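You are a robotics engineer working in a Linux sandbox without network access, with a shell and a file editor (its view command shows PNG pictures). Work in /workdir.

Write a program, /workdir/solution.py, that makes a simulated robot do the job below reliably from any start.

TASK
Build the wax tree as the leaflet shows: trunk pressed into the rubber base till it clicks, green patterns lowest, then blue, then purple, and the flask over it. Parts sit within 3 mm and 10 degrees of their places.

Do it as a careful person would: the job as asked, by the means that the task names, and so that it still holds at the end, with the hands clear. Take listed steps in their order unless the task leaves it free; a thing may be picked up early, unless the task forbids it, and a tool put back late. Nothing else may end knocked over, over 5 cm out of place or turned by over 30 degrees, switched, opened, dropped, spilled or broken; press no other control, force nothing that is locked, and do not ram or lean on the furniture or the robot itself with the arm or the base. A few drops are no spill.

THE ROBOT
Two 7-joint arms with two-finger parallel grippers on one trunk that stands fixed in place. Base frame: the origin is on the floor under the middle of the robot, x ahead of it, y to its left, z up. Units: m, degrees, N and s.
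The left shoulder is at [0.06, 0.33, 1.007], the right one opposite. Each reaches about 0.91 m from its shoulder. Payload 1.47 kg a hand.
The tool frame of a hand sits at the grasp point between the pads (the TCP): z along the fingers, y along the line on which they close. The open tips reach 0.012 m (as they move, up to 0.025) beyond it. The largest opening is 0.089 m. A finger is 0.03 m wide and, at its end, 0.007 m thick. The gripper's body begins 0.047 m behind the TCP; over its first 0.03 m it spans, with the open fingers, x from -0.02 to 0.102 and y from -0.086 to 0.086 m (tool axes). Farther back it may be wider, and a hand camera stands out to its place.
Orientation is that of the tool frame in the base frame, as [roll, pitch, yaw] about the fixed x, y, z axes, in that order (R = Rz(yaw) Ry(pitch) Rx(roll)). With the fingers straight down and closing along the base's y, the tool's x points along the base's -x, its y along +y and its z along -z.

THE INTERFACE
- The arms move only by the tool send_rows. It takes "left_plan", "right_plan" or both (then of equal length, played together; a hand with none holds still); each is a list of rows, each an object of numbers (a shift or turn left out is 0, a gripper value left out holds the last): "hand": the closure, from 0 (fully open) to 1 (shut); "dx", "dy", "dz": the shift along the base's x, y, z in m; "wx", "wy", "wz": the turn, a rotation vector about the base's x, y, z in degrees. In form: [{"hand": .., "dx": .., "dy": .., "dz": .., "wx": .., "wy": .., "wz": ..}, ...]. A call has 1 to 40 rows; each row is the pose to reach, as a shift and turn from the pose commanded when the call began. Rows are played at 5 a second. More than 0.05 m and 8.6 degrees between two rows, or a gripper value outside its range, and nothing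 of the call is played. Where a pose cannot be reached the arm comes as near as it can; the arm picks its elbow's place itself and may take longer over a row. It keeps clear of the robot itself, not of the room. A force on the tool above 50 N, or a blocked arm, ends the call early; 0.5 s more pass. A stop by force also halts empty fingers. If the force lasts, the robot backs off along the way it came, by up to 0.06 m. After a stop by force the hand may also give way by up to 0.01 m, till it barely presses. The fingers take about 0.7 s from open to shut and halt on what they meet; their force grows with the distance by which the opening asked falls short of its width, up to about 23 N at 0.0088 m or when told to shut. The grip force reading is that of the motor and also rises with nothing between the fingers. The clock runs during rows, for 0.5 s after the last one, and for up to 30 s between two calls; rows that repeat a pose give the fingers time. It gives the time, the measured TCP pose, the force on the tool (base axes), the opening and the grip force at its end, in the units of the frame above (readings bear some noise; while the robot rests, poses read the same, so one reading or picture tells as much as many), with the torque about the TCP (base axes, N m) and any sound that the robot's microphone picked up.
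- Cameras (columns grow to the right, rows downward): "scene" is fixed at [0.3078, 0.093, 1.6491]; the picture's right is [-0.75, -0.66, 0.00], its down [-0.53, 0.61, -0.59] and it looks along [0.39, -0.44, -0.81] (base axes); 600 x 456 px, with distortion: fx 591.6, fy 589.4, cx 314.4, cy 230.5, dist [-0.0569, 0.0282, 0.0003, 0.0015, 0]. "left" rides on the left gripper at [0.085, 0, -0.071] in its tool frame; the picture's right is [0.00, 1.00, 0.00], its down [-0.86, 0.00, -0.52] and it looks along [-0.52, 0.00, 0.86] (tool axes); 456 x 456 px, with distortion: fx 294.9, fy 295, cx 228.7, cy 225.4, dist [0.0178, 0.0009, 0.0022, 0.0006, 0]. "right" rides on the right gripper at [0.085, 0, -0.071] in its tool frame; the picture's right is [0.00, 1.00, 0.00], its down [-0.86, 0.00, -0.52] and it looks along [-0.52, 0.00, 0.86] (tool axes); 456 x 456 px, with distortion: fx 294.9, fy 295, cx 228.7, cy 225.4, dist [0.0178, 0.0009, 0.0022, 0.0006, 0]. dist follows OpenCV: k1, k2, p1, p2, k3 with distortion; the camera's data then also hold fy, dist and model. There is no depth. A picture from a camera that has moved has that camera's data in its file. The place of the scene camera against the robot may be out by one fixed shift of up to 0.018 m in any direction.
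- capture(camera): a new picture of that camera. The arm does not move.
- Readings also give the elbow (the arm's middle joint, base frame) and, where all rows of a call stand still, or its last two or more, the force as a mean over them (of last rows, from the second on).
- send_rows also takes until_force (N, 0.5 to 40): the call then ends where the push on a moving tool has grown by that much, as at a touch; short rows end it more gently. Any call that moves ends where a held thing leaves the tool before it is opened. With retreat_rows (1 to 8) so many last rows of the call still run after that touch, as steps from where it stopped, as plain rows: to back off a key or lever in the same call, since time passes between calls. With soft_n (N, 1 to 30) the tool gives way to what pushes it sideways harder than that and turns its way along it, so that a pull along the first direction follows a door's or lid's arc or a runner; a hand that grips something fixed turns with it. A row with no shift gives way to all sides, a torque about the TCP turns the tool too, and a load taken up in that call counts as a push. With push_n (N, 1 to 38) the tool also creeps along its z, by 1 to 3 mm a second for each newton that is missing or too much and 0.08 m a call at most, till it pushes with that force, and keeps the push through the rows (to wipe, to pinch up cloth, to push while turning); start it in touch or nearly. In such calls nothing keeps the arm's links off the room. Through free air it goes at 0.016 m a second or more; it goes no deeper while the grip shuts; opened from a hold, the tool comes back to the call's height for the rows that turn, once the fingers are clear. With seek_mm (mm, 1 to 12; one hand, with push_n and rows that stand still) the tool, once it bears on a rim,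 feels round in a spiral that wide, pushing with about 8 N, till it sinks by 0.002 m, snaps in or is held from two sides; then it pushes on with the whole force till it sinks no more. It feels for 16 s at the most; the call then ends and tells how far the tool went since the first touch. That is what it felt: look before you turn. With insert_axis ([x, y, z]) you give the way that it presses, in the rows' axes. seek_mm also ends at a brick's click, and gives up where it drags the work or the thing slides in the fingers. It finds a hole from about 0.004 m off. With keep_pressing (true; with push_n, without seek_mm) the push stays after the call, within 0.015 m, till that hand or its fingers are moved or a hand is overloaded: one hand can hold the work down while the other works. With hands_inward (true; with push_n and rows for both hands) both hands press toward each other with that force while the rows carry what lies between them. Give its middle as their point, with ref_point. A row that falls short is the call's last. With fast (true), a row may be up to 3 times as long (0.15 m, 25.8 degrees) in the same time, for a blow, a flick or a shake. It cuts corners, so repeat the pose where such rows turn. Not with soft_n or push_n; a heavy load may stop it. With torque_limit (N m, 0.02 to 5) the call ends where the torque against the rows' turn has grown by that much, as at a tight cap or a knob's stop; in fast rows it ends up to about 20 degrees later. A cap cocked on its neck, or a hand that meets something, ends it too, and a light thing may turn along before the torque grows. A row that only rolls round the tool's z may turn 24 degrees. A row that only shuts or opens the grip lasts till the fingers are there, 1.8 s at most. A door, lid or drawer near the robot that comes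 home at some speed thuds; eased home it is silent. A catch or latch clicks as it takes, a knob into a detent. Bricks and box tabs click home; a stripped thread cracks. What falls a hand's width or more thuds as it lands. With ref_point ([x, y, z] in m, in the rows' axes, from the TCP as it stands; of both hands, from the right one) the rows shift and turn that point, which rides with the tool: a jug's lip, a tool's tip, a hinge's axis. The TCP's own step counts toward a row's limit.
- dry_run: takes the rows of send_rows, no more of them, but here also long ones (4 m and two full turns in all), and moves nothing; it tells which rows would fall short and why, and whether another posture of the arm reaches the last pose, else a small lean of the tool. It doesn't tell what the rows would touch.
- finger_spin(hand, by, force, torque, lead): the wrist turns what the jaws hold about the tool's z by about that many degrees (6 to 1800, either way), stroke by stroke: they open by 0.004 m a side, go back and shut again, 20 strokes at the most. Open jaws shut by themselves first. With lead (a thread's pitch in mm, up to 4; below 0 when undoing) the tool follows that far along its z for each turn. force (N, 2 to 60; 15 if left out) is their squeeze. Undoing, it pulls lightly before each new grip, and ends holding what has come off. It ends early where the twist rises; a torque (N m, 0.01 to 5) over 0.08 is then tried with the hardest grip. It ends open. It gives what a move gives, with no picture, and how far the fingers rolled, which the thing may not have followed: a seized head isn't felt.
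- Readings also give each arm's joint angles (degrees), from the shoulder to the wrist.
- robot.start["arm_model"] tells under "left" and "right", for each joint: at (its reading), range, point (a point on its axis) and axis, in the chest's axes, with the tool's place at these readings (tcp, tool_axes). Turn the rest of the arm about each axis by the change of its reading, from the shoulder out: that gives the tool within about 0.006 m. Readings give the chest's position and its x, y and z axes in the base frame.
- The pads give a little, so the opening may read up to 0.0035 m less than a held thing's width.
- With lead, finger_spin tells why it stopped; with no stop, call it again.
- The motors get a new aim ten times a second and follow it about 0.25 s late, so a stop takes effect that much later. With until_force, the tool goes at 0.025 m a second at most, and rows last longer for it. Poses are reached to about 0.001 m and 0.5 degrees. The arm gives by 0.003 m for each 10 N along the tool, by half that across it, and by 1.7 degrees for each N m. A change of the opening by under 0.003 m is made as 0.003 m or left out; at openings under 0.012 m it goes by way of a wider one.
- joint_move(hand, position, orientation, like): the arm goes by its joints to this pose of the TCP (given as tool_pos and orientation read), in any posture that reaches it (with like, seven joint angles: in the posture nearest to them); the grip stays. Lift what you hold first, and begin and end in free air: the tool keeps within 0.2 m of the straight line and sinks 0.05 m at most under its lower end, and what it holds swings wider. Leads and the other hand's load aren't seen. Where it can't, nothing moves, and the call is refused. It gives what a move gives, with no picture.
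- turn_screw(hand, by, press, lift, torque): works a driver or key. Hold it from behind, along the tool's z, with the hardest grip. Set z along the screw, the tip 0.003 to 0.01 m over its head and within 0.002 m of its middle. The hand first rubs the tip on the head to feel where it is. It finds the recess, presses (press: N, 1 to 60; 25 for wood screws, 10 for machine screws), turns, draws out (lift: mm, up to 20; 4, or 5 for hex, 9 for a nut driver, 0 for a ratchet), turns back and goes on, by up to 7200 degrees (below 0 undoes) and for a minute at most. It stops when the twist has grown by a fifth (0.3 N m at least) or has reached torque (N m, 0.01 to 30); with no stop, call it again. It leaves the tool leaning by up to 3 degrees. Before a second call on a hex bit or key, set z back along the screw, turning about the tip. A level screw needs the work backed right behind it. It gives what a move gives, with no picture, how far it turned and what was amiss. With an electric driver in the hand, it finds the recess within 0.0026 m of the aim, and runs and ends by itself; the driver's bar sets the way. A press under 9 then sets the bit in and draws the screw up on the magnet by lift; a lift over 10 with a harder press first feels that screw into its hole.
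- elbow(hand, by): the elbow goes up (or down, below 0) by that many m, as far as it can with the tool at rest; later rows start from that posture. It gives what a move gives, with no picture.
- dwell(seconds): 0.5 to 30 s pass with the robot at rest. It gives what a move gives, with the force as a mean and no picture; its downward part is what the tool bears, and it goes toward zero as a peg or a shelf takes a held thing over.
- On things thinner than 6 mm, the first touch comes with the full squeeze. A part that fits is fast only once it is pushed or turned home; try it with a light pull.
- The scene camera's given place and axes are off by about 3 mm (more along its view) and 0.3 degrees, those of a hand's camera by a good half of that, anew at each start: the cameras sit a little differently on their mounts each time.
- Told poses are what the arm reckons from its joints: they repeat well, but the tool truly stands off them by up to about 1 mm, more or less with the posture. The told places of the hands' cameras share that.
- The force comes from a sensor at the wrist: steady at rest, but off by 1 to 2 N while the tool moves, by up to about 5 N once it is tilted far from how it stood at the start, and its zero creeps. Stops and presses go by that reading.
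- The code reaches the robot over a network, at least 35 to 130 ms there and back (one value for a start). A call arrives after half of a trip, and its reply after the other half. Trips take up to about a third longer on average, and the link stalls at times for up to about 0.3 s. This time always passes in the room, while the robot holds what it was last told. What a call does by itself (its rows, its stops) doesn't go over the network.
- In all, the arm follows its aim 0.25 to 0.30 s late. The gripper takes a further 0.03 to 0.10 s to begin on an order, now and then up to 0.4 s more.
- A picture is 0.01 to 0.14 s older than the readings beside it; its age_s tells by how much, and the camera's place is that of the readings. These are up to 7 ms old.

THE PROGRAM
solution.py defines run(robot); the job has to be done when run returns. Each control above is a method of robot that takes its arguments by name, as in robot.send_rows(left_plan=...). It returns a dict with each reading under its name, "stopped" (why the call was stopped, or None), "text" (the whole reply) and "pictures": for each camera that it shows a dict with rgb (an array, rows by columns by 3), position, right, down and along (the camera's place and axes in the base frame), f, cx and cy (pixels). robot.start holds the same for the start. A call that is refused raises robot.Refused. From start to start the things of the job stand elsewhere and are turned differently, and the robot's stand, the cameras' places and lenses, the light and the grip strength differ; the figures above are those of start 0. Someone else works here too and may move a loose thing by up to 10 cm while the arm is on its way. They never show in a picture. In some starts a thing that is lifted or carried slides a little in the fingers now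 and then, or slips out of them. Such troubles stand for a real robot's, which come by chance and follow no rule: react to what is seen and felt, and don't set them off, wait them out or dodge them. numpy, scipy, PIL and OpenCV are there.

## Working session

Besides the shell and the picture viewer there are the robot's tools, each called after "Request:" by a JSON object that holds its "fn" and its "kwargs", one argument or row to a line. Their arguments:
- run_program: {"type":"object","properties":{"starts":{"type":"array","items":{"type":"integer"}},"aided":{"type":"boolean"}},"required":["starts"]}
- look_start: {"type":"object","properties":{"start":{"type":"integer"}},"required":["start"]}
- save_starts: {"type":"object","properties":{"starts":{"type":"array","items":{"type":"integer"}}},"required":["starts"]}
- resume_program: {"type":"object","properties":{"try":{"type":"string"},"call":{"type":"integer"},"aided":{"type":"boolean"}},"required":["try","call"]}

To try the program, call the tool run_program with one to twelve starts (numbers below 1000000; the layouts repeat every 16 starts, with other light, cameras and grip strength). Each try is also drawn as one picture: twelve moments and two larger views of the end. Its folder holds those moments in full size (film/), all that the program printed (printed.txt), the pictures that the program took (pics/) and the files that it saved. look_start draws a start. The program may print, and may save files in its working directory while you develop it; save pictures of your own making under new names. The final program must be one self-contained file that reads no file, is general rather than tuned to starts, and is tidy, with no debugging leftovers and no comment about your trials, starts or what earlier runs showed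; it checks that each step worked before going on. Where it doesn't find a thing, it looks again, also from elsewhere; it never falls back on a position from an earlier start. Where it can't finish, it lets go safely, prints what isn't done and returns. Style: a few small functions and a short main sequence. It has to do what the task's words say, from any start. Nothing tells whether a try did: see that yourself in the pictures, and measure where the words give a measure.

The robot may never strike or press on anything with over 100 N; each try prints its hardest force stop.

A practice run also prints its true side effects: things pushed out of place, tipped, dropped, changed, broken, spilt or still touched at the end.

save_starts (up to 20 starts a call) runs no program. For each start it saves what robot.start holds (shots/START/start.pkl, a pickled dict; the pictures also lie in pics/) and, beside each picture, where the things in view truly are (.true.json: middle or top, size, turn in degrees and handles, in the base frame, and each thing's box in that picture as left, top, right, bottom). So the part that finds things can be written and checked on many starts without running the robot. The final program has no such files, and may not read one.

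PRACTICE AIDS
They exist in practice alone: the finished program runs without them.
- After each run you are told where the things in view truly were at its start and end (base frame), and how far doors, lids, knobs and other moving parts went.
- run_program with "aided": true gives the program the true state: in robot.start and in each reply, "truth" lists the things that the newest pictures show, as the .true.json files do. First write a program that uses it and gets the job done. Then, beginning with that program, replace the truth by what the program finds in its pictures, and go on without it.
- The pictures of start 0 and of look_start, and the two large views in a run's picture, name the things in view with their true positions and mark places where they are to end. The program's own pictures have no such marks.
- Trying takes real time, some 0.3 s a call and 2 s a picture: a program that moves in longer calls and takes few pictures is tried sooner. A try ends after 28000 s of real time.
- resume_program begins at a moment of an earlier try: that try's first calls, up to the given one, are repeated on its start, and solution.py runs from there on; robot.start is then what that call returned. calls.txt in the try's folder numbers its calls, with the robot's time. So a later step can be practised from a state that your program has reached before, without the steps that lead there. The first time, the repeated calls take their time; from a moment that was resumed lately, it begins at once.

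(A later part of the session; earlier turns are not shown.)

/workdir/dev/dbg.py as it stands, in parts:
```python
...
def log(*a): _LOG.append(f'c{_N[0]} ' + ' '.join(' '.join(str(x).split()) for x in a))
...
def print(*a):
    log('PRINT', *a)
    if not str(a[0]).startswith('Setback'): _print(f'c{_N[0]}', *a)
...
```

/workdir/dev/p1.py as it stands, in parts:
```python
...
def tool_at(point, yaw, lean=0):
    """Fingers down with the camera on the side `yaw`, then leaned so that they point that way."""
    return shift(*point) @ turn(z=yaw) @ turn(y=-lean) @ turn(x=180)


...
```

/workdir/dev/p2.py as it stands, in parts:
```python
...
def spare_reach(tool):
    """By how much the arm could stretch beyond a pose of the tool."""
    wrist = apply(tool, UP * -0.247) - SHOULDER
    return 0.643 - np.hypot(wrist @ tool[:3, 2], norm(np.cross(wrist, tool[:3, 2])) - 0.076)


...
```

```bash
cd /workdir; python - <<'E'
import re,glob,numpy as np
for f in sorted(glob.glob('runs/0*/log.txt')):
    if int(f[5:8])<12: continue
    for l in open(f):
        if ' mv ' in l and 'HALT' not in l:
            m=re.search(r'off \[([^\]]*)\]',l)
            if m and np.linalg.norm([float(x) for x in m.group(1).split()])>12: print(f[5:17],l.strip()[:200])
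E
```

```text
012_start1/l c40 mv let_go [ 708.1 -381.6 904.9] yaw -1 lean 1   off [ -2.6 0.7 -12.4] f [ 0.1 -0.1 0. ] w 0.0211 [-6 39 2 74 -2 67 -2]
012_start2/l c40 mv let_go [ 709.9 -365.9 907.4] yaw -24 lean 1   off [ -3. 0.1 -12.8] f [-0.1 -0.2 0. ] w 0.02 [-3 39 0 73 0 68 21]
012_start3/l c161 mv set_down [ 544. -322. 784.] yaw -119 lean 30 6  off [ 0. -0.3 17. ] f [0.2 0.2 0. ] w 0.0 [ 23 30 -14 106 -18 64 139]
012_start5/l c40 mv let_go [ 691.5 -417.4 906.6] yaw 7 lean 1   off [ -3.5 0.1 -12.5] f [-0.1 -0.1 -0.1] w 0.0201 [ -9 36 2 79 -2 65 -13]
015_start1/l c1515 mv rise [ 662.6 -119.9 905.3] yaw 70 lean -28   off [ -1.2 -1.2 -51. ] f [-0.6 0.5 -1. ] w 0.0204 1.7 [ 28 71 -6 24 -14 104 -46]
015_start2/l c109 mv insert [ 577.3 -190.3 781.4] yaw -5 lean -26 2  off [ 0.8 0. 13.1] f [-0.4 -0.1 0.1] w 0.0209 0.4 [ -6 49 27 78 -13 83 26]
015_start3/l c283 mv rise [ 606. -151.2 925. ] yaw 11 lean -33   off [ 0. 0. -105.1] f [ 0.2 0.4 -0.3] w 0.0284 0.1 [ 17 74 0 23 3 116 6]
015_start5/l c40 mv let_go [ 690.6 -417.6 907. ] yaw 7 lean 1   off [ -3.6 0.3 -12.9] f [-0.1 0. -0.1] w 0.0201 0.1 [-10 36 2 79 -1 65 -14]
015_start5/l c619 mv insert [ 694.3 -244.5 797.8] yaw -39 lean -28 3  off [-3.3 -0.2 12.6] f [-0.3 -0.4 -0.4] w 0.0208 1.8 [ 172 -76 -143 27 -16 100 50]
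015_start5/l c620 mv insert [ 694.3 -244.5 778.8] yaw -39 lean -28 2  off [-4.7 -1.2 21. ] f [-0.2 -0.3 -0.3] w 0.0208 1.9 [ 174 -79 -145 22 -15 102 48]
015_start5/l c621 mv insert [ 694.3 -244.5 812.8] yaw -39 lean -28   off [ -4.7 -1.1 -13. ] f [-0.2 -0.3 -0.2] w 0.0208 2.3 [ 174 -79 -145 22 -15 102 48]
015_start5/l c623 mv rise [ 689.6 -245.6 905.1] yaw -40 lean -27   off [ -1.2 0.2 -78.9] f [-0.3 -0.4 0. ] w 0.0208 1.8 [ 175 -77 -145 21 -15 105 48]
015_start5/l c935 mv rise [ 692.7 -246.3 904.9] yaw -43 lean -27   off [ -1. -1. -20.9] f [-0.4 -0.1 -0.5] w 0.0208 0.9 [ 172 -70 -145 25 -11 105 52]
015_start5/l c994 mv rise [ 685.7 -150.1 925. ] yaw -40 lean -28   off [ -2.1 -0.4 -67.4] f [-0.4 -0.1 -0.5] w 0.0287 0.1 [ 176 -77 -117 26 -36 103 62]
016_start1/l c40 mv let_go [ 708.2 -381.3 905.7] yaw -1 lean 1   off [ -3.2 0. -12.4] f [ 0.3 0. -0.1] w 0.0211 0.1 [-6 39 2 74 -2 67 -3]
016_start2/l c40 mv let_go [ 711.8 -366.1 906.5] yaw -24 lean 1   off [ -3. 0.3 -12.7] f [ 0. -0.2 0.1] w 0.02 0.1 [-3 40 -1 73 1 68 20]
017_start2/l c40 mv let_go [ 711.5 -366.2 907.2] yaw -24 lean 1   off [ -2.6 0.5 -12.8] f [ 0.1 -0.2 0.2] w 0.02 0.1 [-3 40 -1 73 0 68 21]
017_start6/l c20 mv rise [ 719.3 -514.6 1000.3] yaw 31 lean 0   off [ -1.3 0.2 -12.5] f [ 0.2 -0.1 -0.3] w 0.0125 23.5 [-17 60 5 22 -5 98 -45]
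017_start6/l c551 mv fly [ 250. -290. 900.] yaw 0 lean 25   off [16.1 18.4 1.6] f [0.2 1.1 0.6] w 0.089 0.1 [ 77 -116 -40 181 -65 108 69]
017_start6/l c846 mv lower [ 631.8 -131. 804.8] yaw 18 lean 78 6  off [ 0.2 1.2 96.3] f [-0.3 1. 0.3] w 0.0208 1.8 [107 117 -84 133 175 50 -59]
017_start6/l c848 mv insert [ 631.8 -132.2 798.6] yaw 12 lean 81   off [ 0.1 3.4 97.4] f [-0.6 1.2 0.5] w 0.0208 1.3 [107 118 -83 132 176 49 -60]
017_start6/l c849 mv insert [ 631.8 -132.2 788.6] yaw 12 lean 81 3  off [-0. 4.8 99.8] f [-0.4 1. 0.4] w 0.0208 1.8 [107 118 -82 132 176 49 -60]
017_start6/l c850 mv insert [ 631.8 -132.2 768.6] yaw 12 lean 81 2  off [ -0.2 4.8 112.6] f [-0.4 1.2 0.6] w 0.0208 1.4 [107 118 -82 131 176 48 -60]
017_start6/l c851 mv insert [ 631.8 -132.2 803.6] yaw 12 lean 81   off [-0.4 5.9 71.5] f [-0.2 1.1 0.6] w 0.0208 1.8 [108 117 -81 131 175 47 -60]
017_start6/l c853 mv insert [ 629.7 -132.6 801.3] yaw 13 lean 82   off [ 1.6 6.3 71.7] f [-0.3 1.1 0.5] w 0.0208 1.8 [108 117 -81 131 176 47 -60]
017_start6/l c854 mv insert [ 629.7 -132.6 791.3] yaw 13 lean 82 3  off [ 1.6 7.4 78.5] f [-0.4 1.1 0.3] w 0.0208 1.7 [108 117 -80 130 176 46 -60]
017_start6/l c855 mv insert [ 629.7 -132.6 771.3] yaw 13 lean 82 2  off [ 1.6 8.2 92.5] f [-0.3 1.1 0.4] w 0.0208 1.5 [108 117 -80 130 175 45 -60]
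017_start6/l c856 mv insert [ 629.7 -132.6 806.3] yaw 13 lean 82   off [ 1.7 8. 55.6] f [-0.5 1. 0.4] w 0.0208 1.9 [108 117 -80 130 176 45 -60]
017_start6/l c858 mv insert [ 627.2 -133.7 804.7] yaw 15 lean 81   off [ 4.1 9. 55.1] f [-0.2 1. 0.5] w 0.0208 1.8 [108 117 -79 130 176 45 -60]
017_start6/l c859 mv insert [ 627.2 -133.7 794.7] yaw 15 lean 81 3  off [ 4.1 9.3 62.1] f [-0.6 0.9 0.3] w 0.0208 1.0 [108 117 -79 129 175 45 -60]
017_start6/l c860 mv insert [ 627.2 -133.7 774.7] yaw 15 lean 81 2  off [ 4. 10.5 77.9] f [-0.3 1.2 0.4] w 0.0208 2.4 [108 118 -79 129 176 45 -60]
017_start6/l c861 mv insert [ 627.2 -133.7 809.7] yaw 15 lean 81   off [ 2.8 10.3 40.8] f [-0.3 0.8 0.5] w 0.0208 1.6 [108 117 -79 129 175 44 -60]
017_start6/l c863 mv insert [ 627. -133.8 807.5] yaw 15 lean 81   off [ 3.3 10.4 42. ] f [-0.4 1. 0.5] w 0.0208 2.0 [108 117 -78 129 175 44 -60]
017_start6/l c864 mv insert [ 627. -133.8 797.5] yaw 15 lean 81 3  off [ 3.2 10.4 48.8] f [-0.3 1. 0.4] w 0.0208 1.7 [108 117 -78 128 176 44 -60]
017_start6/l c865 mv insert [ 627. -133.8 777.5] yaw 15 lean 81 2  off [ 3.2 11.3 65.4] f [-0.3 1.2 0.5] w 0.0208 1.4 [109 117 -78 128 176 43 -60]
017_start6/l c866 mv insert [ 627. -133.8 812.5] yaw 15 lean 81   off [ 3.1 11.6 29.7] f [-0.3 1. 0.4] w 0.0208 1.1 [108 117 -78 128 175 44 -60]
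017_start6/l c868 mv insert [ 624. -134.1 810.4] yaw 27 lean 82   off [ 6.1 11.6 31.8] f [-0.2 1. 0.5] w 0.0208 2.0 [108 117 -78 128 175 44 -60]
017_start6/l c869 mv insert [ 624. -134.1 800.4] yaw 27 lean 82 3  off [ 5. 11.5 40.7] f [0. 1.1 0.3] w 0.0208 2.0 [109 117 -78 128 176 44 -60]
017_start6/l c870 mv insert [ 624. -134.1 780.4] yaw 27 lean 82 2  off [ 5.1 12.1 57.7] f [-0.1 1.1 0.3] w 0.0208 1.8 [109 117 -77 128 176 43 -60]
017_start6/l c871 mv insert [ 624. -134.1 815.4] yaw 27 lean 82   off [ 5.1 12.1 22.7] f [-0.1 1.1 0.2] w 0.0208 1.8 [109 117 -77 128 176 43 -60]
017_start6/l c873 mv insert [ 622.9 -137. 813.4] yaw 21 lean 82   off [ 6.2 15. 24.7] f [-0.1 1.1 0.3] w 0.0208 1.2 [109 117 -77 128 176 43 -60]
017_start6/l c874 mv insert [ 622.9 -137. 803.4] yaw 21 lean 82 3  off [ 5.3 14.8 33.8] f [-0.1 0.9 0.5] w 0.0208 1.7 [109 117 -77 128 176 43 -60]
017_start6/l c875 mv insert [ 622.9 -137. 783.4] yaw 21 lean 82 2  off [ 5.2 14.7 51.5] f [-0.2 1. 0.1] w 0.0208 1.9 [109 118 -77 128 176 43 -60]
017_start6/l c876 mv insert [ 622.9 -137. 818.4] yaw 21 lean 82   off [ 5.2 14.6 16.6] f [-0.2 1.1 0.1] w 0.0208 2.1 [109 118 -77 128 176 43 -60]
017_start6/l c878 mv insert [ 619.1 -136.5 816.6] yaw 16 lean 81   off [ 8. 14. 18.5] f [-0.2 1. 0.3] w 0.0208 2.4 [109 117 -77 128 175 43 -60]
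017_start6/l c879 mv insert [ 619.1 -136.5 806.6] yaw 16 lean 81 3  off [ 8. 14.2 27.4] f [-0.2 0.7 0.4] w 0.0208 1.6 [109 117 -77 128 176 43 -60]
017_start6/l c880 mv insert [ 619.1 -136.5 786.6] yaw 16 lean 81 2  off [ 7.1 13.8 46.5] f [-0.3 0.8 0.4] w 0.0208 1.8 [109 117 -77 128 176 43 -60]
017_start6/l c881 mv insert [ 619.1 -136.5 821.6] yaw 16 lean 81   off [ 7.1 13.9 11.5] f [-0.2 0.7 0.4] w 0.0208 1.4 [109 117 -77 128 176 43 -60]
017_start6/l c883 mv insert [ 620.6 -138.8 819.4] yaw 14 lean 82   off [ 5.6 16.2 13.7] f [-0.1 0.8 0.4] w 0.0208 1.8 [109 117 -77 128 176 43 -60]
017_start6/l c884 mv insert [ 620.6 -138.8 809.4] yaw 14 lean 82 3  off [ 5.6 16.1 23.7] f [-0.1 0.8 0.4] w 0.0208 1.5 [109 117 -77 128 176 43 -60]
017_start6/l c885 mv insert [ 620.6 -138.8 789.4] yaw 14 lean 82 2  off [ 4.3 16.2 42.6] f [-0.5 0.8 0.4] w 0.0208 1.3 [110 117 -76 128 176 43 -60]
017_start6/l c886 mv insert [ 620.6 -138.8 824.4] yaw 14 lean 82   off [ 4.3 16.2 7.7] f [-0.4 0.7 0.4] w 0.0208 2.4 [110 117 -76 128 176 43 -60]
017_start6/l c888 mv insert [ 617.6 -136.5 822.4] yaw 10 lean 81   off [ 7.4 13.8 10.8] f [-0.2 0.8 0.5] w 0.0208 1.3 [110 117 -77 128 176 43 -60]
017_start6/l c889 mv insert [ 617.6 -136.5 812.4] yaw 10 lean 81 3  off [ 6.3 13.4 19.4] f [-0.3 1. 0.4] w 0.0208 1.9 [110 117 -76 129 176 43 -60]
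017_start6/l c890 mv insert [ 617.6 -136.5 792.4] yaw 10 lean 81 2  off [ 6.4 13.7 38.5] f [-0.4 1.1 0.1] w 0.0208 1.1 [110 118 -76 128 176 43 -60]
017_start6/l c891 mv insert [ 617.6 -136.5 827.4] yaw 10 lean 81   off [ 5.3 13.6 4.4] f [-0.2 1.2 0.5] w 0.0208 1.3 [110 117 -76 128 175 42 -60]
017_start6/l c893 mv insert [ 614. -140.9 825.4] yaw 12 lean 82   off [ 8.9 18. 7.7] f [-0.2 1. 0.4] w 0.0208 1.7 [110 117 -76 129 175 42 -59]
017_start6/l c894 mv insert [ 614. -140.9 815.4] yaw 12 lean 82 3  off [ 8.9 18. 17.6] f [-0.2 0.9 0.3] w 0.0208 1.2 [110 117 -76 129 175 42 -59]
017_start6/l c895 mv insert [ 614. -140.9 795.4] yaw 12 lean 82 2  off [ 8.1 17.7 36.6] f [-0.1 0.8 0.5] w 0.0208 2.3 [110 117 -76 129 175 42 -60]
017_start6/l c896 mv insert [ 614. -140.9 830.4] yaw 12 lean 82   off [ 8.1 17.7 1.6] f [-0.2 0.7 0.4] w 0.0208 1.1 [110 117 -76 129 175 42 -60]
017_start6/l c988 mv lower [ 626.1 -171.8 804.2] yaw 17 lean 79 6  off [ 0.5 -2. 75.7] f [-0.5 0.9 0.5] w 0.0208 2.2 [ 25 17 -10 136 176 52 -175]
017_start6/l c1638 mv rise [ 748. -142.3 924.8] yaw 93 lean 0   off [ -0.5 -1.4 -32.9] f [0.9 0.6 0.5] w 0.0096 23.6 [ 12 69 16 23 -15 89 -74]
017_start7/l c1019 mv lower [ 568.5 -137.4 805.1] yaw 21 lean 77 6  off [-0.1 -0.1 97.9] f [ 0.1 -1.2 -0.3] w 0.0105 28.0 [113 80 -81 145 175 51 -97]
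017_start7/l c1021 mv insert [ 568.1 -137.3 798.9] yaw 2 lean 80   off [ 0.3 -0.3 100.8] f [ 0.1 -1.1 -0.5] w 0.0105 27.9 [115 91 -80 145 176 52 -86]
017_start7/l c1022 mv insert [ 568.1 -137.3 788.9] yaw 2 lean 80 3  off [ 1. 1. 106.5] f [ 0.1 -1. -0.5] w 0.0105 27.6 [115 93 -80 145 175 52 -83]
017_start7/l c1023 mv insert [ 568.1 -137.3 768.9] yaw 2 lean 80 2  off [ 0.8 0.5 123.7] f [ 0.1 -1.3 -0.3] w 0.0105 28.3 [115 94 -79 145 176 52 -83]
017_start7/l c1024 mv insert [ 568.1 -137.3 803.9] yaw 2 lean 80   off [ 0.8 0.9 86.6] f [ 0.2 -1.3 -0.5] w 0.0105 27.9 [115 95 -79 145 175 52 -82]
017_start7/l c1033 mv insert [ 565.5 -136.5 774.1] yaw 22 lean 69 2  off [-0.1 2.2 23.6] f [ 0.2 -1.2 -0.2] w 0.0105 27.8 [122 117 -67 139 176 48 -58]
017_start7/l c1374 mv fly [ 570.7 -303.4 904. ] yaw -135 lean -22   off [ -7.7 -69.3 0. ] f [0.5 0.4 0.4] w 0.0 20.3 [ 8 8 -16 119 15 50 91]
017_start7/l c1544 mv rise [ 548.3 -177.9 925. ] yaw 23 lean 79   off [ -0.3 0.2 -15. ] f [ 0.2 -0.8 -0.5] w 0.0288 0.1 [ 32 1 -17 152 172 52 -176]
018_start37/ c40 mv let_go [ 690.5 -419. 905.8] yaw 7 lean 1   off [ -3.4 0. -12.5] f [-0.1 0. -0.1] w 0.02 0.0 [-10 36 2 79 -1 65 -14]
018_start37/ c359 mv move [ 729.4 -270.7 925.1] yaw 12 lean -10   off [14.7 60.1 -0.5] f [-0.3 0.1 -0.4] w 0.0096 28.2 [ 11 66 14 21 -22 96 -73]
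018_start37/ c360 mv move [ 725. -285.4 924.9] yaw -6 lean -10   off [16.3 71.7 -0.1] f [-0.3 0.3 -0.2] w 0.0096 27.8 [ 13 62 0 29 -10 92 -71]
018_start37/ c361 mv move [ 723.6 -286.9 925. ] yaw -8 lean -10   off [14.9 66.4 -0.8] f [-0.8 -0.2 -0.3] w 0.0096 28.2 [ 13 67 -1 19 -9 98 -65]
018_start37/ c362 mv move [ 722.2 -290.3 924.7] yaw -11 lean -10   off [13.7 66.4 -1.1] f [-0.2 0.2 -0.3] w 0.0096 27.3 [ 13 62 -3 28 -6 94 -61]
018_start37/ c363 mv move [ 720.9 -292. 924.4] yaw -13 lean -10   off [12. 61.1 -1.8] f [-0.5 0.2 -0.3] w 0.0096 28.4 [ 12 66 -3 21 -5 98 -55]
018_start37/ c364 mv move [ 719.4 -295.5 923.9] yaw -17 lean -10   off [10.7 58.9 -1.6] f [-0.2 0.3 -0.4] w 0.0096 28.1 [ 12 65 -4 22 -4 99 -48]
018_start37/ c365 mv move [ 718. -298.4 923.7] yaw -21 lean -10   off [ 7.7 52.2 -0.8] f [-0.2 0.3 -0.3] w 0.0096 28.0 [ 11 62 -7 28 -1 97 -38]
018_start38/ c398 mv rise [ 746.1 -141.3 925.1] yaw 83 lean 0   off [ -1.9 0.3 -31.4] f [ 0. 0.9 -0.3] w 0.0096 27.7 [ 12 69 17 21 -16 90 -64]
018_start38/ c424 mv move [ 708.5 -261.1 925.3] yaw -5 lean -20   off [ 33. 125.2 0.2] f [-0.1 0.9 -0.3] w 0.0096 28.3 [ 7 69 14 18 6 93 91]
018_start38/ c425 mv move [ 703.2 -277.9 925.4] yaw 5 lean -20   off [ 35. 135.1 -0.3] f [-0.3 0.9 -0.2] w 0.0096 27.9 [ 6 68 15 20 6 93 87]
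018_start38/ c426 mv move [ 701.5 -281.4 925.2] yaw 7 lean -20   off [ 35. 136.7 -0.7] f [0.1 0.5 0.1] w 0.0096 28.1 [ 6 67 15 22 6 93 85]
018_start38/ c427 mv move [ 700.7 -282.3 924.9] yaw 7 lean -20   off [ 33.8 134.6 -1.3] f [0.1 0.6 0. ] w 0.0096 28.0 [ 5 67 15 22 6 93 84]
018_start38/ c428 mv move [ 699.7 -283.8 924.4] yaw 8 lean -20   off [ 33.3 132.8 -1.6] f [-0.4 0.7 0. ] w 0.0096 27.6 [ 5 68 15 21 6 94 82]
018_start38/ c429 mv move [ 698.9 -285.5 924. ] yaw 9 lean -20   off [ 32.3 131.7 -1.5] f [-0.4 1. -0.1] w 0.0096 28.1 [ 5 68 15 20 6 96 80]
018_start38/ c430 mv move [ 698. -286.9 923.9] yaw 10 lean -20   off [ 31.4 131.3 -1.9] f [-0.4 0.8 -0.1] w 0.0096 27.9 [ 5 68 15 20 6 96 79]
018_start38/ c431 mv move [ 697.1 -287.8 923.6] yaw 10 lean -20   off [ 30.5 129.1 -2. ] f [ 0. 0.4 -0.1] w 0.0096 27.4 [ 5 68 15 20 5 96 78]
018_start38/ c432 mv move [ 696.2 -289.3 923.4] yaw 11 lean -20   off [ 28.2 123.7 -1.6] f [-0.2 0.8 -0.2] w 0.0096 28.3 [ 4 67 16 22 5 97 74]
018_start43/ c40 mv let_go [ 704.9 -397. 908. ] yaw -58 lean 1   off [ -2.4 0.5 -13. ] f [0.1 0. 0. ] w 0.02 0.1 [-1 39 -7 74 4 67 50]
018_start43/ c364 mv move [ 714.7 -244.3 925.5] yaw -12 lean -10   off [-3. 99.4 0.4] f [-0.4 -0.2 -0.4] w 0.0096 28.1 [ 18 66 2 21 -10 99 -53]
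018_start43/ c365 mv move [ 715.1 -245.1 925.8] yaw -13 lean -10   off [-4.4 86.3 -0.5] f [-0.2 -0.4 -0.7] w 0.0096 28.1 [ 18 64 -1 24 -6 99 -43]
018_start43/ c366 mv move [ 714.6 -252.1 925.5] yaw -19 lean -10   off [-5.9 83.8 -1.6] f [-0.3 -0.2 -0.5] w 0.0096 27.5 [ 16 68 -2 18 -4 102 -37]
018_start43/ c437 mv move [ 721.7 -262.3 925.3] yaw -13 lean -10   off [ 5.7 83.1 -0.2] f [-0.3 0.6 -0.6] w 0.0096 27.6 [ 6 65 16 24 -6 96 66]
018_start43/ c575 mv take [ 701.9 -449.4 818.4] yaw 38 lean 50   off [ 1. -0.5 12.7] f [-4.3 -1.5 18.7] w 0.0312 2.8 [ 109 -60 -119 108 -2 15 -73]
018_start44/ c40 mv let_go [ 671.3 -409. 905.3] yaw -3 lean 1   off [ -3.3 -0.1 -12.5] f [ 0.2 -0.1 -0.4] w 0.0201 0.1 [-7 32 0 86 -1 63 -4]
018_start45/ c40 mv let_go [ 746.5 -357.9 905.8] yaw -85 lean 0   off [ -2.2 -0.3 -12.8] f [ 0.1 0.1 -0.4] w 0.02 0.0 [ 1 50 -7 56 6 74 80]
018_start45/ c372 mv move [ 719.4 -237.9 925.4] yaw 2 lean -10   off [-1.5 33.1 -0.8] f [0.5 0.4 0.1] w 0.0096 28.2 [ 11 66 12 20 -18 102 -40]
018_start46/ c308 mv move [ 700.7 -299.3 925.1] yaw -32 lean -20   off [ 8.7 32.8 -0.7] f [ 0.2 -0.2 0.9] w 0.0095 28.0 [ -6 64 21 27 -2 102 57]
018_start47/ c41 mv let_go [ 705.6 -371.1 906.2] yaw 3 lean 1   off [ -3.5 -0.3 -12.7] f [ 0.4 0.2 -0.3] w 0.0199 0.0 [-2 38 -2 75 1 67 -7]
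018_start47/ c292 mv move [ 690.9 -191.2 925.8] yaw 8 lean -10   off [ -1.4 126.5 -0.6] f [ 0.3 0. -0.7] w 0.0105 27.9 [ 23 65 14 22 -21 98 -59]
018_start47/ c320 mv rise [ 731.5 -151.8 925.4] yaw 87 lean -10   off [ -2.4 0.3 -23.7] f [ 0.6 0.2 -0.5] w 0.0095 27.9 [ 17 70 9 18 -18 96 -67]
018_start47/ c359 mv move [ 722.6 -254.2 925.2] yaw -4 lean -10   off [ 2. 46.1 -1. ] f [ 0.2 0.2 -0.7] w 0.0095 27.8 [ 12 65 9 23 -16 99 -50]
018_start47/ c360 mv move [ 720.8 -261.8 924.7] yaw -15 lean -10   off [ 1.6 47.5 -0. ] f [ 0.4 0.3 -0.9] w 0.0095 27.8 [ 12 63 4 27 -11 98 -43]
018_start47/ c361 mv move [ 719.7 -264.9 925. ] yaw -19 lean -10   off [ 0. 45.5 -1.5] f [ 0.4 0.1 -0.7] w 0.0095 28.2 [ 11 67 4 19 -10 102 -37]
< truncated lines 105-510 >
...9_start46/ c75 mv fly [678.6 -90. 925. ] yaw 53 lean -14   off [-3.9 -6.9 11.8] f [ 0.1 -0.1 -0.2] w 0.0887 0.1 [ 20 64 17 22 -21 104 -25]
019_start46/ c83 mv rise [677.7 -90.9 924.9] yaw 55 lean -14   off [ -2.3 -0.3 -46. ] f [0. 0. 0.4] w 0.0082 28.1 [ 22 68 10 24 -16 100 -30]
020_start37/ c40 mv let_go [ 690.2 -417.8 905.4] yaw 7 lean 1   off [ -3.7 -0.6 -13.1] f [ 0. -0.1 -0.2] w 0.02 0.1 [ -9 36 2 80 -2 64 -14]
020_start37/ c640 mv move [ 725.6 -266.6 925.7] yaw 13 lean -13   off [15. 59.7 -0.9] f [ 0.4 -0.1 -0.1] w 0.0096 27.4 [ 13 64 8 25 -19 95 -73]
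020_start37/ c641 mv move [ 720.6 -281.1 925.3] yaw -5 lean -13   off [18.3 70.5 -0.6] f [ 0.1 0. -0.7] w 0.0096 27.9 [ 13 67 7 20 -19 97 -70]
020_start37/ c642 mv move [ 719.8 -282.9 925.2] yaw -7 lean -13   off [16.8 69.4 -0.7] f [ 0.2 0.1 -0.4] w 0.0096 28.3 [ 13 66 7 22 -18 97 -66]
020_start37/ c643 mv move [ 718.6 -284.4 925.1] yaw -9 lean -13   off [15.4 67.8 -1.2] f [ 0.3 0.1 -0.5] w 0.0096 28.2 [ 13 67 6 19 -17 99 -64]
020_start37/ c644 mv move [ 717.3 -285.9 924.8] yaw -11 lean -13   off [14.8 65.2 -1.1] f [-0.1 -0.4 -0.3] w 0.0096 28.0 [ 13 64 0 25 -11 96 -60]
020_start37/ c645 mv move [ 716.4 -288. 924.7] yaw -13 lean -12   off [13.8 64.5 -0.6] f [ 0.2 0. -0.6] w 0.0096 27.6 [ 13 66 0 21 -10 99 -57]
020_start37/ c646 mv move [ 715.4 -289.4 924.9] yaw -15 lean -12   off [11.6 59.7 -1.3] f [ 0.2 0.1 -0.6] w 0.0096 27.5 [ 13 66 -2 22 -8 99 -51]
020_start37/ c647 mv move [ 713.8 -292.5 924.7] yaw -18 lean -12   off [ 9.9 56.1 -1.5] f [ 0.4 0. -0.3] w 0.0096 28.0 [ 12 66 -3 22 -7 100 -44]
020_start37/ c648 mv move [ 712.2 -295.8 924.5] yaw -22 lean -12   off [ 9.4 56.6 -1.6] f [ 0.1 0.6 -0.4] w 0.0096 27.7 [ 13 63 -6 27 -4 98 -41]
020_start37/ c859 mv rise [ 730.6 -385.5 925. ] yaw 38 lean -12   off [ -0.7 -0.1 -38.5] f [-0.1 0.6 -0.2] w 0.0296 0.0 [ 0 66 -8 26 0 97 -42]
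020_start37/ c883 mv rise [ 730.9 -381.8 925. ] yaw 41 lean -12   off [ -0.7 -0.2 -30.8] f [-0.2 0.6 0.1] w 0.0299 0.1 [ 0 69 -12 20 3 100 -45]
020_start38/ c20 mv rise [ 719.4 -514.9 1000.2] yaw 31 lean 0   off [ -0.9 0.3 -12.3] f [-0.3 0.1 -0.5] w 0.0125 28.1 [-17 59 6 24 -5 97 -45]
020_start38/ c40 mv let_go [ 667.4 -365. 906. ] yaw 47 lean 1   off [ -3.4 -1. -12.6] f [-0.1 0.2 -0.6] w 0.0208 0.0 [-10 30 9 90 -5 60 -47]
020_start38/ c404 mv fly [ 748. -135. 925.] yaw 82 lean -4   off [-9.5 -4.4 13.3] f [-0.1 0.7 -0.7] w 0.089 0.0 [ 12 64 20 23 -20 93 -57]
020_start38/ c412 mv rise [ 747.1 -135.3 925.5] yaw 83 lean -4   off [ -1.5 -1.8 -72.3] f [-0.4 0.8 -0.5] w 0.0096 27.8 [ 15 70 10 26 -12 86 -63]
020_start38/ c440 mv rise [ 748. -133.5 926.7] yaw 83 lean 0   off [ -0.2 -0.6 -74.6] f [-0.5 0.4 0. ] w 0.0096 27.5 [ 12 72 20 24 -19 86 -63]
020_start38/ c441 mv fly [ 746.8 -136.7 926.7] yaw 83 lean -1   off [ -1.6 1.1 -37.4] f [-0.3 0.5 -0.3] w 0.0096 27.6 [ 13 70 19 22 -18 90 -63]
020_start38/ c446 mv rise [ 746.8 -136.7 925. ] yaw 83 lean -1   off [ -1.2 1.2 -35.8] f [-0.3 0.4 0.1] w 0.0154 0.1 [ 13 71 20 20 -20 91 -63]
020_start38/ c447 mv rise [ 745.6 -135.5 925. ] yaw 83 lean -1   off [ -1.9 -0.9 -23.8] f [-0.3 0.7 0.3] w 0.0154 0.1 [ 12 68 19 23 -19 90 -63]
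020_start38/ c582 mv rise [754. -95.6 925.3] yaw -99 lean -10   off [ -2.7 -0.6 -23.8] f [-0.5 0.6 0.2] w 0.0096 27.7 [ 15 69 6 21 4 86 115]
020_start38/ c625 mv rise [ 752. -123.7 1000. ] yaw 79 lean 5   off [ -2. -0.3 -98.6] f [-0.2 0.5 0.4] w 0.0099 28.0 [ 16 67 -3 24 7 87 -64]
020_start38/ c671 mv insert [691. -95.5 799.4] yaw 18 lean 82   off [-11.1 -4.5 10. ] f [0.3 0.6 0.5] w 0.0099 28.2 [ 61 80 -50 112 13 -69 49]
020_start38/ c678 mv rise [ 752. -123.7 925. ] yaw 79 lean 5   off [ -0.7 -0.6 -23. ] f [-0.3 0.2 0.5] w 0.0182 0.0 [ 8 69 36 24 -30 88 -57]
020_start38/ c679 mv rise [ 751.3 -124.3 925. ] yaw 79 lean 5   off [ -2.7 -0.6 -13.2] f [-0.3 0.4 0.4] w 0.0182 0.1 [ 9 70 36 21 -30 90 -57]
020_start38/ c707 mv rise [ 752.8 -125.4 1000. ] yaw 80 lean 5   off [ -2.4 -0.9 -98.7] f [0.1 0. 0.4] w 0.0099 28.3 [ 17 67 -9 24 14 87 -67]
020_start38/ c776 mv rise [ 752.8 -125.4 925. ] yaw 80 lean 5   off [ -2. -0.3 -23.3] f [-0.4 -0.3 0.2] w 0.0182 0.1 [ 8 72 45 20 -38 90 -57]
020_start38/ c777 mv rise [ 750.8 -125.7 925. ] yaw 79 lean 5   off [ -3. 0. -13.] f [-0.3 0.1 0.6] w 0.0182 0.1 [ 7 69 42 24 -34 90 -57]
020_start38/ c805 mv rise [ 753.6 -126.3 1000. ] yaw 79 lean 5   off [ -0.7 0.2 -109.9] f [-0.6 0.1 0.5] w 0.0099 27.8 [ 16 70 -8 21 12 87 -66]
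020_start38/ c855 mv rise [ 753.6 -126.3 925. ] yaw 79 lean 5   off [ -0.3 -0.7 -31.3] f [-0.7 -0.1 0.5] w 0.0182 0.1 [ 8 71 39 22 -32 89 -58]
020_start38/ c856 mv rise [ 753.3 -127. 925. ] yaw 79 lean 5   off [ -2.6 -0.4 -21.9] f [-0.3 0.1 0.6] w 0.0182 0.0 [ 8 70 39 22 -32 90 -58]
020_start38/ c884 mv rise [ 754.5 -129.1 1000. ] yaw 79 lean 5   off [ -0.9 -0.5 -103.3] f [-0.5 0.1 0.8] w 0.0096 27.5 [ 15 68 -4 24 9 86 -65]
020_start38/ c887 mv lower [ 639.9 -131.7 804.1] yaw 19 lean 77 6  off [ 0.6 -0.1 93.2] f [0.3 0.3 1. ] w 0.0096 27.9 [ -61 77 79 130 -175 46 102]
020_start38/ c894 mv rise [ 754.5 -129.1 925. ] yaw 79 lean 5   off [ -2.3 0.5 -24. ] f [-0.7 0.1 0.3] w 0.0173 0.1 [ 5 71 52 24 -44 90 -55]
020_start38/ c895 mv rise [ 752.2 -128.6 925. ] yaw 79 lean 6   off [ -2.1 0.3 -13.2] f [-0.7 -0.1 0.6] w 0.0173 0.1 [ 6 71 52 22 -43 91 -56]
020_start38/ c923 mv rise [ 755.2 -130. 1000. ] yaw 79 lean 5   off [ -1.4 -0.7 -97.9] f [-0.6 0.1 0.6] w 0.0099 27.8 [ 16 68 -8 23 12 87 -66]
020_start38/ c948 mv rise [ 755.2 -130. 925. ] yaw 79 lean 5   off [ -1.3 0.7 -32.2] f [-0.4 0.1 0.3] w 0.0182 0.1 [ 7 70 39 24 -32 88 -57]
020_start38/ c949 mv rise [ 753.9 -129.3 925. ] yaw 79 lean 6   off [ -2. -0.1 -22.4] f [-0.4 -0.1 0.4] w 0.0182 0.1 [ 7 70 39 23 -32 89 -58]
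020_start38/ c977 mv rise [ 755.2 -129.5 1000. ] yaw 78 lean 5   off [ -0.8 -0.7 -107.8] f [0. 0.1 0.3] w 0.0099 27.9 [ 16 67 -6 25 10 85 -65]
020_start38/ c1009 mv rise [ 755.2 -129.5 925. ] yaw 78 lean 5   off [ -1.2 0.1 -32.2] f [0. 0.2 0.6] w 0.0182 0.0 [ 7 71 39 23 -31 88 -57]
020_start38/ c1010 mv rise [ 754. -129.4 925. ] yaw 78 lean 6   off [ -2.1 0.9 -21.8] f [0. 0.2 0.4] w 0.0182 0.0 [ 8 70 37 21 -30 89 -58]
020_start38/ c1038 mv rise [ 755.8 -130.4 1000. ] yaw 78 lean 5   off [ -1.5 -0.6 -109.7] f [-0.4 0.6 0.4] w 0.0099 27.3 [ 15 68 -4 25 9 86 -65]
020_start38/ c1041 mv lower [644.7 -91.3 803.9] yaw 22 lean 77 6  off [-0.7 1. 67.5] f [0.6 0.3 0.5] w 0.0099 28.1 [ -6 27 29 126 -176 48 164]
020_start38/ c1048 mv rise [ 755.8 -130.4 925. ] yaw 78 lean 5   off [ -2.4 1.9 -35. ] f [-0.2 0.5 0.5] w 0.0182 0.1 [ 6 72 48 24 -41 89 -55]
020_start38/ c1049 mv rise [ 753.4 -128.5 925. ] yaw 78 lean 5   off [ -2.1 -0.3 -22.8] f [-0.4 0.3 0.4] w 0.0182 0.0 [ 7 71 47 21 -40 91 -56]
020_start43/ c40 mv let_go [ 705.5 -397.7 907.1] yaw -65 lean 1   off [ -2.7 0.2 -12.6] f [ 0.3 0.1 -0.6] w 0.02 0.1 [-1 39 -8 74 5 67 56]
020_start43/ c129 mv fly [ 689.4 -340.5 925.3] yaw -74 lean 35   off [-22.3 53.8 -0.1] f [-0.1 -0.3 -0.1] w 0.0 20.2 [ 14 23 -2 99 -32 54 61]
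023_start37/ c467 mv move [ 718.2 -255.9 925. ] yaw 12 lean -15   off [ 6.4 69.1 -0.5] f [-0.6 0.3 -0.1] w 0.0096 28.3 [ 15 67 11 20 -24 100 -65]
023_start37/ c468 mv move [ 715.1 -275.4 924.8] yaw -8 lean -15   off [ 8. 84.5 0.4] f [-0.6 -0.2 -0.2] w 0.0096 27.6 [ 14 65 11 23 -23 99 -62]
023_start37/ c469 mv move [ 714.4 -277.5 925. ] yaw -10 lean -14   off [ 6.2 82.6 -1.4] f [-0.6 0.2 -0.2] w 0.0096 27.6 [ 14 64 8 24 -20 99 -59]
023_start37/ c470 mv move [ 713.1 -279.5 924.4] yaw -12 lean -14   off [ 5.5 79.7 -0.8] f [-0.7 0.1 -0.2] w 0.0096 28.3 [ 14 66 8 21 -19 101 -56]
023_start37/ c471 mv move [ 712.1 -281.9 924.3] yaw -14 lean -14   off [ 3.5 78.7 -1.1] f [-0.5 0.5 -0.3] w 0.0096 28.0 [ 14 64 6 24 -17 100 -52]
023_start37/ c472 mv move [ 710.6 -283.6 924.1] yaw -16 lean -14   off [ 3.1 76. -2.2] f [-0.6 0. 0. ] w 0.0096 27.7 [ 14 64 6 25 -16 101 -49]
023_start37/ c473 mv move [ 709.7 -285.8 923.5] yaw -18 lean -14   off [ 1.8 74.8 -1.7] f [-0.6 0.3 -0.2] w 0.0096 28.1 [ 14 65 5 23 -15 102 -46]
023_start37/ c474 mv move [ 708.6 -287.5 923.4] yaw -20 lean -14   off [ 0.5 72.3 -2.4] f [-0.4 0.3 -0.3] w 0.0096 28.2 [ 13 64 4 24 -14 102 -42]
023_start37/ c475 mv move [ 707.4 -289.6 923. ] yaw -22 lean -14   off [ 0.2 70.8 -1.9] f [-0.5 0.3 -0.4] w 0.0096 27.8 [ 13 66 4 22 -13 104 -40]
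023_start37/ c476 mv move [ 706.6 -291.4 923. ] yaw -24 lean -14   off [-0.3 68.2 -2.8] f [-0.4 0.4 -0.1] w 0.0096 27.5 [ 12 64 3 24 -11 103 -36]
023_start38/ c439 mv move [ 704.9 -266.6 925. ] yaw -5 lean -12   off [20.9 32.9 -1.2] f [-0.4 0.7 -0.7] w 0.0096 28.3 [ 9 66 15 21 -23 101 -52]
023_start38/ c440 mv move [ 700.5 -271.2 924.4] yaw -15 lean -12   off [20.8 33.9 -1.2] f [-0.3 0.7 -0.5] w 0.0096 28.3 [ 9 67 14 19 -22 103 -44]
023_start38/ c441 mv move [ 698.3 -273. 924.1] yaw -18 lean -12   off [18.4 31.5 -1.3] f [-0.3 0.9 -1. ] w 0.0096 28.2 [ 9 68 12 18 -18 104 -38]
023_start38/ c471 mv rise [ 746.1 -141.9 925. ] yaw 83 lean 0   off [ -2.9 -1.2 -23.7] f [-0.5 0.7 0.1] w 0.0096 27.5 [ 14 69 8 21 -8 91 -66]
023_start38/ c502 mv move [ 708.9 -267.6 925. ] yaw -6 lean -25   off [ 31.4 122.8 -0.3] f [-0.3 0.8 -0.1] w 0.0096 27.8 [ 3 68 19 21 7 92 88]
023_start38/ c503 mv move [ 703.8 -285.9 924.8] yaw 5 lean -25   off [ 35.2 138.8 -0.6] f [-0.3 0.6 0.3] w 0.0096 27.7 [ 3 68 19 22 7 92 87]
023_start38/ c504 mv move [ 703.2 -287. 924.6] yaw 5 lean -25   off [ 34.2 138.5 -0.1] f [-0.3 0.9 0.4] w 0.0096 27.9 [ 3 68 19 22 7 93 86]
023_start38/ c505 mv move [ 702.4 -287.7 924.8] yaw 6 lean -25   off [ 33.3 136.6 -0.7] f [-0.8 1. 0.4] w 0.0096 28.2 [ 3 68 19 23 7 93 85]
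023_start38/ c506 mv move [ 701.5 -289. 924.5] yaw 6 lean -25   off [ 34. 137.1 -0.7] f [-0.4 0.8 0.3] w 0.0096 28.2 [ 2 68 19 23 7 93 84]
023_start38/ c507 mv move [ 701.4 -289.4 924.4] yaw 7 lean -25   off [ 33.4 136.1 -0.6] f [-0.4 0.7 0.3] w 0.0096 28.3 [ 2 68 19 23 7 93 84]
023_start38/ c508 mv move [ 701.1 -290.1 924.4] yaw 7 lean -25   off [ 32. 135.1 -1.2] f [-0.5 0.5 0.3] w 0.0096 27.7 [ 2 68 20 22 6 94 83]
023_start38/ c509 mv move [ 700.2 -291. 924.1] yaw 7 lean -25   off [ 31.6 134.4 -1. ] f [-0.2 0.9 0.2] w 0.0096 27.9 [ 2 68 20 22 6 94 82]
023_start38/ c510 mv move [ 699.6 -291.8 924. ] yaw 8 lean -25   off [ 30.9 133.4 -2.1] f [-0.6 0.7 0.2] w 0.0096 28.4 [ 2 68 20 21 6 96 81]
023_start38/ c511 mv move [ 698.9 -292.7 923.5] yaw 8 lean -25   off [ 29.9 132. -1.3] f [-0.3 0.5 0.3] w 0.0096 28.3 [ 2 68 20 22 6 96 80]
023_start38/ c512 mv move [ 698.1 -293.8 923.6] yaw 9 lean -25   off [ 28.9 130.9 -2.4] f [-0.2 0.4 0.3] w 0.0096 27.7 [ 2 68 20 22 6 96 79]
023_start38/ c513 mv move [ 697.2 -294.9 923.1] yaw 9 lean -25   off [ 28.4 129.5 -1.8] f [-0.3 0.7 0. ] w 0.0096 27.7 [ 2 69 20 21 6 97 78]
023_start38/ c514 mv move [ 696.5 -296.2 923.2] yaw 10 lean -24   off [ 27.5 128.9 -2.4] f [0. 0.9 0.5] w 0.0096 27.5 [ 2 68 20 21 6 97 76]
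023_start38/ c515 mv move [ 695.7 -297.1 922.9] yaw 11 lean -25   off [ 26.8 127.8 -3. ] f [-0.2 0.7 0.3] w 0.0096 27.7 [ 2 68 20 21 5 98 75]
023_start38/ c516 mv move [ 694.9 -298.1 922.4] yaw 11 lean -25   off [ 26.2 126.7 -2.7] f [-0.4 0.6 0.2] w 0.0096 28.5 [ 1 68 20 22 5 98 74]
023_start38/ c517 mv move [ 694.2 -299.2 922.4] yaw 12 lean -24   off [ 25.3 125.7 -2.4] f [-0.1 0.5 0.3] w 0.0096 27.3 [ 1 68 20 22 5 99 73]
023_start39/ c44 mv let_go [ 681.1 -404. 904.3] yaw 28 lean 0   off [ -2.9 -0.4 -13.4] f [ 0. -0.1 0. ] w 0.0202 0.1 [-11 34 5 83 -4 64 -33]
023_start40/ c42 mv let_go [ 729.2 -411.4 906.2] yaw -4 lean 1   off [ -3. 0.5 -14. ] f [-0.2 0. -0.3] w 0.02 0.1 [-6 46 -1 63 0 72 -3]
023_start40/ c324 mv rise [ 699.2 -139.1 925. ] yaw 68 lean -15   off [ -2. 0.1 -22.2] f [-0.2 -0.3 0.3] w 0.0104 27.8 [ 18 68 15 21 -25 102 -46]
023_start41/ c463 mv move [ 711.1 -273.3 925. ] yaw -9 lean -22   off [ 35.1 165.4 -0.5] f [-0.5 0.1 0. ] w 0.0096 22.8 [ 8 69 16 20 6 89 98]
023_start41/ c464 mv move [ 706.4 -289.9 924.8] yaw -1 lean -22   off [ 38.2 177.5 -0.6] f [-0.6 0. 0. ] w 0.0096 23.3 [ 8 69 16 20 6 90 96]
023_start41/ c465 mv move [ 705.6 -292.1 924.6] yaw 0 lean -22   off [ 36.5 173.7 -1.1] f [-0.9 -0.2 0. ] w 0.0096 22.9 [ 7 68 16 23 6 90 93]
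023_start41/ c466 mv move [ 704.4 -295.1 924.2] yaw 1 lean -21   off [ 36.4 174.9 -0.6] f [-0.5 0.2 0.4] w 0.0096 23.0 [ 7 68 17 21 6 91 92]
023_start41/ c467 mv move [ 703.7 -296. 924.3] yaw 1 lean -22   off [ 35.8 172.5 -1.8] f [-0.4 0.2 -0.2] w 0.0096 22.8 [ 6 68 17 22 6 91 90]
023_start41/ c468 mv move [ 703.1 -297.7 923.8] yaw 2 lean -22   off [ 34.7 170.4 -1.1] f [-0.5 0.3 0. ] w 0.0096 22.8 [ 6 68 17 22 6 92 89]
023_start41/ c469 mv move [ 702.2 -299.6 923.8] yaw 3 lean -21   off [ 31.1 163. -2.3] f [-0.4 0.3 0.1] w 0.0096 22.5 [ 5 68 18 21 5 94 85]
023_start41/ c470 mv move [ 700. -304.2 923.3] yaw 5 lean -21   off [ 31.1 162.1 -1.9] f [-0.6 -0.1 0.2] w 0.0096 22.4 [ 5 68 18 21 5 94 82]
023_start41/ c471 mv move [ 698.9 -307. 923.2] yaw 6 lean -21   off [ 30.5 161.7 -2. ] f [-0.7 0.4 0.3] w 0.0096 23.0 [ 4 68 18 22 5 94 81]
023_start41/ c472 mv move [ 698. -308.6 923.1] yaw 7 lean -21   off [ 29.5 159.3 -2. ] f [-0.5 0. 0.1] w 0.0096 22.5 [ 4 66 19 25 4 94 79]
023_start43/ c42 mv let_go [ 705.9 -398.3 907.2] yaw -58 lean 1   off [ -2.5 1. -13.9] f [-0.1 -0.2 -0.3] w 0.02 0.1 [-1 39 -7 74 4 67 50]
023_start43/ c424 mv move [ 713.4 -241.5 919.6] yaw -11 lean -11   off [-3. 96.1 -5.2] f [-0.6 0.1 -0.1] w 0.0096 28.4 [ 17 67 15 20 -22 100 -49]
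023_start43/ c425 mv move [ 713. -243.4 919.7] yaw -13 lean -11   off [-4.4 84. -4.5] f [-0.3 0.1 -0.1] w 0.0096 28.1 [ 16 64 8 25 -14 99 -40]
023_start43/ c426 mv move [ 712.1 -250.4 920.1] yaw -19 lean -11   off [-4.6 71.6 -5. ] f [-0.4 0.1 -0.4] w 0.0096 27.5 [ 15 64 0 25 -6 100 -28]
024_start38/ c494 mv move [ 708.6 -263.1 924.9] yaw -6 lean -15   off [ 30.8 116.2 -0.2] f [-0.4 0.7 0.3] w 0.0096 28.0 [ 7 67 17 21 -1 93 89]
024_start38/ c495 mv move [ 702.7 -282.8 924.8] yaw 6 lean -15   off [ 31.2 123.7 -0.9] f [-0.3 0.7 0.2] w 0.0096 27.6 [ 6 66 18 22 -1 94 81]
024_start38/ c496 mv move [ 699.9 -288.9 924.4] yaw 10 lean -15   off [ 31.2 122.6 -0.2] f [-0.4 0.7 0.4] w 0.0096 27.8 [ 5 66 18 24 -2 95 76]
024_start38/ c497 mv move [ 698.5 -292.5 924.5] yaw 12 lean -15   off [ 29.6 118.8 -1.1] f [-0.4 0.6 0.1] w 0.0096 27.6 [ 4 66 18 23 -2 96 72]
024_start40/ c42 mv let_go [ 729.8 -411.9 905.5] yaw -4 lean 0   off [ -2.9 0.3 -13.6] f [0. 0.1 0.1] w 0.02 0.1 [-7 46 0 62 1 72 -4]
024_start40/ c386 mv rise [ 700.9 -135.6 926. ] yaw 68 lean -16   off [ -2.5 -0.5 -49. ] f [-0.2 -0.3 0.7] w 0.01 27.5 [ 19 70 14 22 -24 100 -45]
024_start40/ c495 mv fly [ 650.2 -400.2 925.3] yaw -7 lean 35   off [ 71.6 188.8 1.1] f [ 0.3 0.3 -0.2] w 0.0096 27.7 [ 14 79 11 -4 -18 108 -52]
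024_start40/ c497 mv lower [ 650.9 -404.1 886.8] yaw -7 lean 35 6  off [ 71.4 192.3 38.9] f [ 0.5 0.2 -0.1] w 0.0096 27.7 [ 14 78 11 -3 -18 108 -51]
024_start40/ c581 mv rise [ 724. -197.6 925. ] yaw 64 lean -13   off [ -2. 0.1 -46.2] f [ 0.6 0.1 -0.2] w 0.0096 28.2 [ 13 70 14 22 -23 99 -47]
```

```bash
cd /workdir/dev; cat > c30.py <<'E'
import re,glob,sys,numpy as np
exec(open('p1.py').read()+open('p2.py').read())
R=[]
for f in sorted(glob.glob('../runs/%s_*/log.txt'%sys.argv[1])):
    for l in open(f):
        m=re.search(r'mv (\w+) \[([^\]]*)\] yaw (-?\d+) lean (-?\d+).* off \[([^\]]*)\].*\[([^\]]*)\]$',l.strip())
        if not m or 'HALT' in l: continue
        p=np.array(m.group(2).split(),float)/1000; off=norm(np.array(m.group(5).split(),float)); j=np.array(m.group(6).split(),float)
        if m.group(1) in('rise','fly','move','take','lower'): R.append((spare_reach(tool_at(p,int(m.group(3)),int(m.group(4))))*1000,j[3],off,m.group(1)))
A=np.array([r[:3] for r in R]); names=np.array([r[3] for r in R])
for lo in range(-70,50,10):
    s=(A[:,0]>=lo)&(A[:,0]<lo+10) if lo>-70 else A[:,0]<lo+10
    if s.sum(): print(lo,s.sum(),'j4',np.percentile(A[s,1],[0,50,100]),'off',np.percentile(A[s,2],[50,100]).round(1),dict(zip(*[x.tolist() for x in np.unique(names[s],return_counts=True)])))
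E
python c30.py '02[34]'
```

```text
-70 1 j4 [21. 21. 21.] off [126.8 126.8] {'move': 1}
-60 12 j4 [20. 22. 23.] off [139.5 169.1] {'move': 12}
-50 10 j4 [20.  21.5 23. ] off [169.9 181.6] {'move': 10}
-40 4 j4 [20.  21.5 25. ] off [163.3 165.1] {'move': 4}
-30 4 j4 [21.  23.5 31. ] off [ 83.9 120.2] {'fly': 1, 'move': 3}
-20 22 j4 [17.  22.5 26. ] off [ 23.1 127.6] {'fly': 6, 'move': 8, 'rise': 8}
-10 46 j4 [19. 30. 38.] off [ 0.8 96.3] {'fly': 20, 'lower': 1, 'move': 7, 'rise': 18}
0 62 j4 [18. 42. 49.] off [ 0.7 39.8] {'fly': 18, 'lower': 7, 'move': 4, 'rise': 17, 'take': 16}
10 146 j4 [46. 52. 56.] off [0.5 2.7] {'fly': 22, 'lower': 28, 'move': 4, 'rise': 30, 'take': 62}
20 154 j4 [55. 58. 63.] off [0.5 1.4] {'fly': 29, 'lower': 25, 'move': 16, 'rise': 41, 'take': 43}
30 91 j4 [60. 63. 67.] off [0.5 1.2] {'fly': 15, 'lower': 12, 'move': 3, 'rise': 24, 'take': 37}
40 130 j4 [65. 69. 71.] off [0.5 1.1] {'fly': 31, 'lower': 32, 'move': 6, 'rise': 18, 'take': 43}
```

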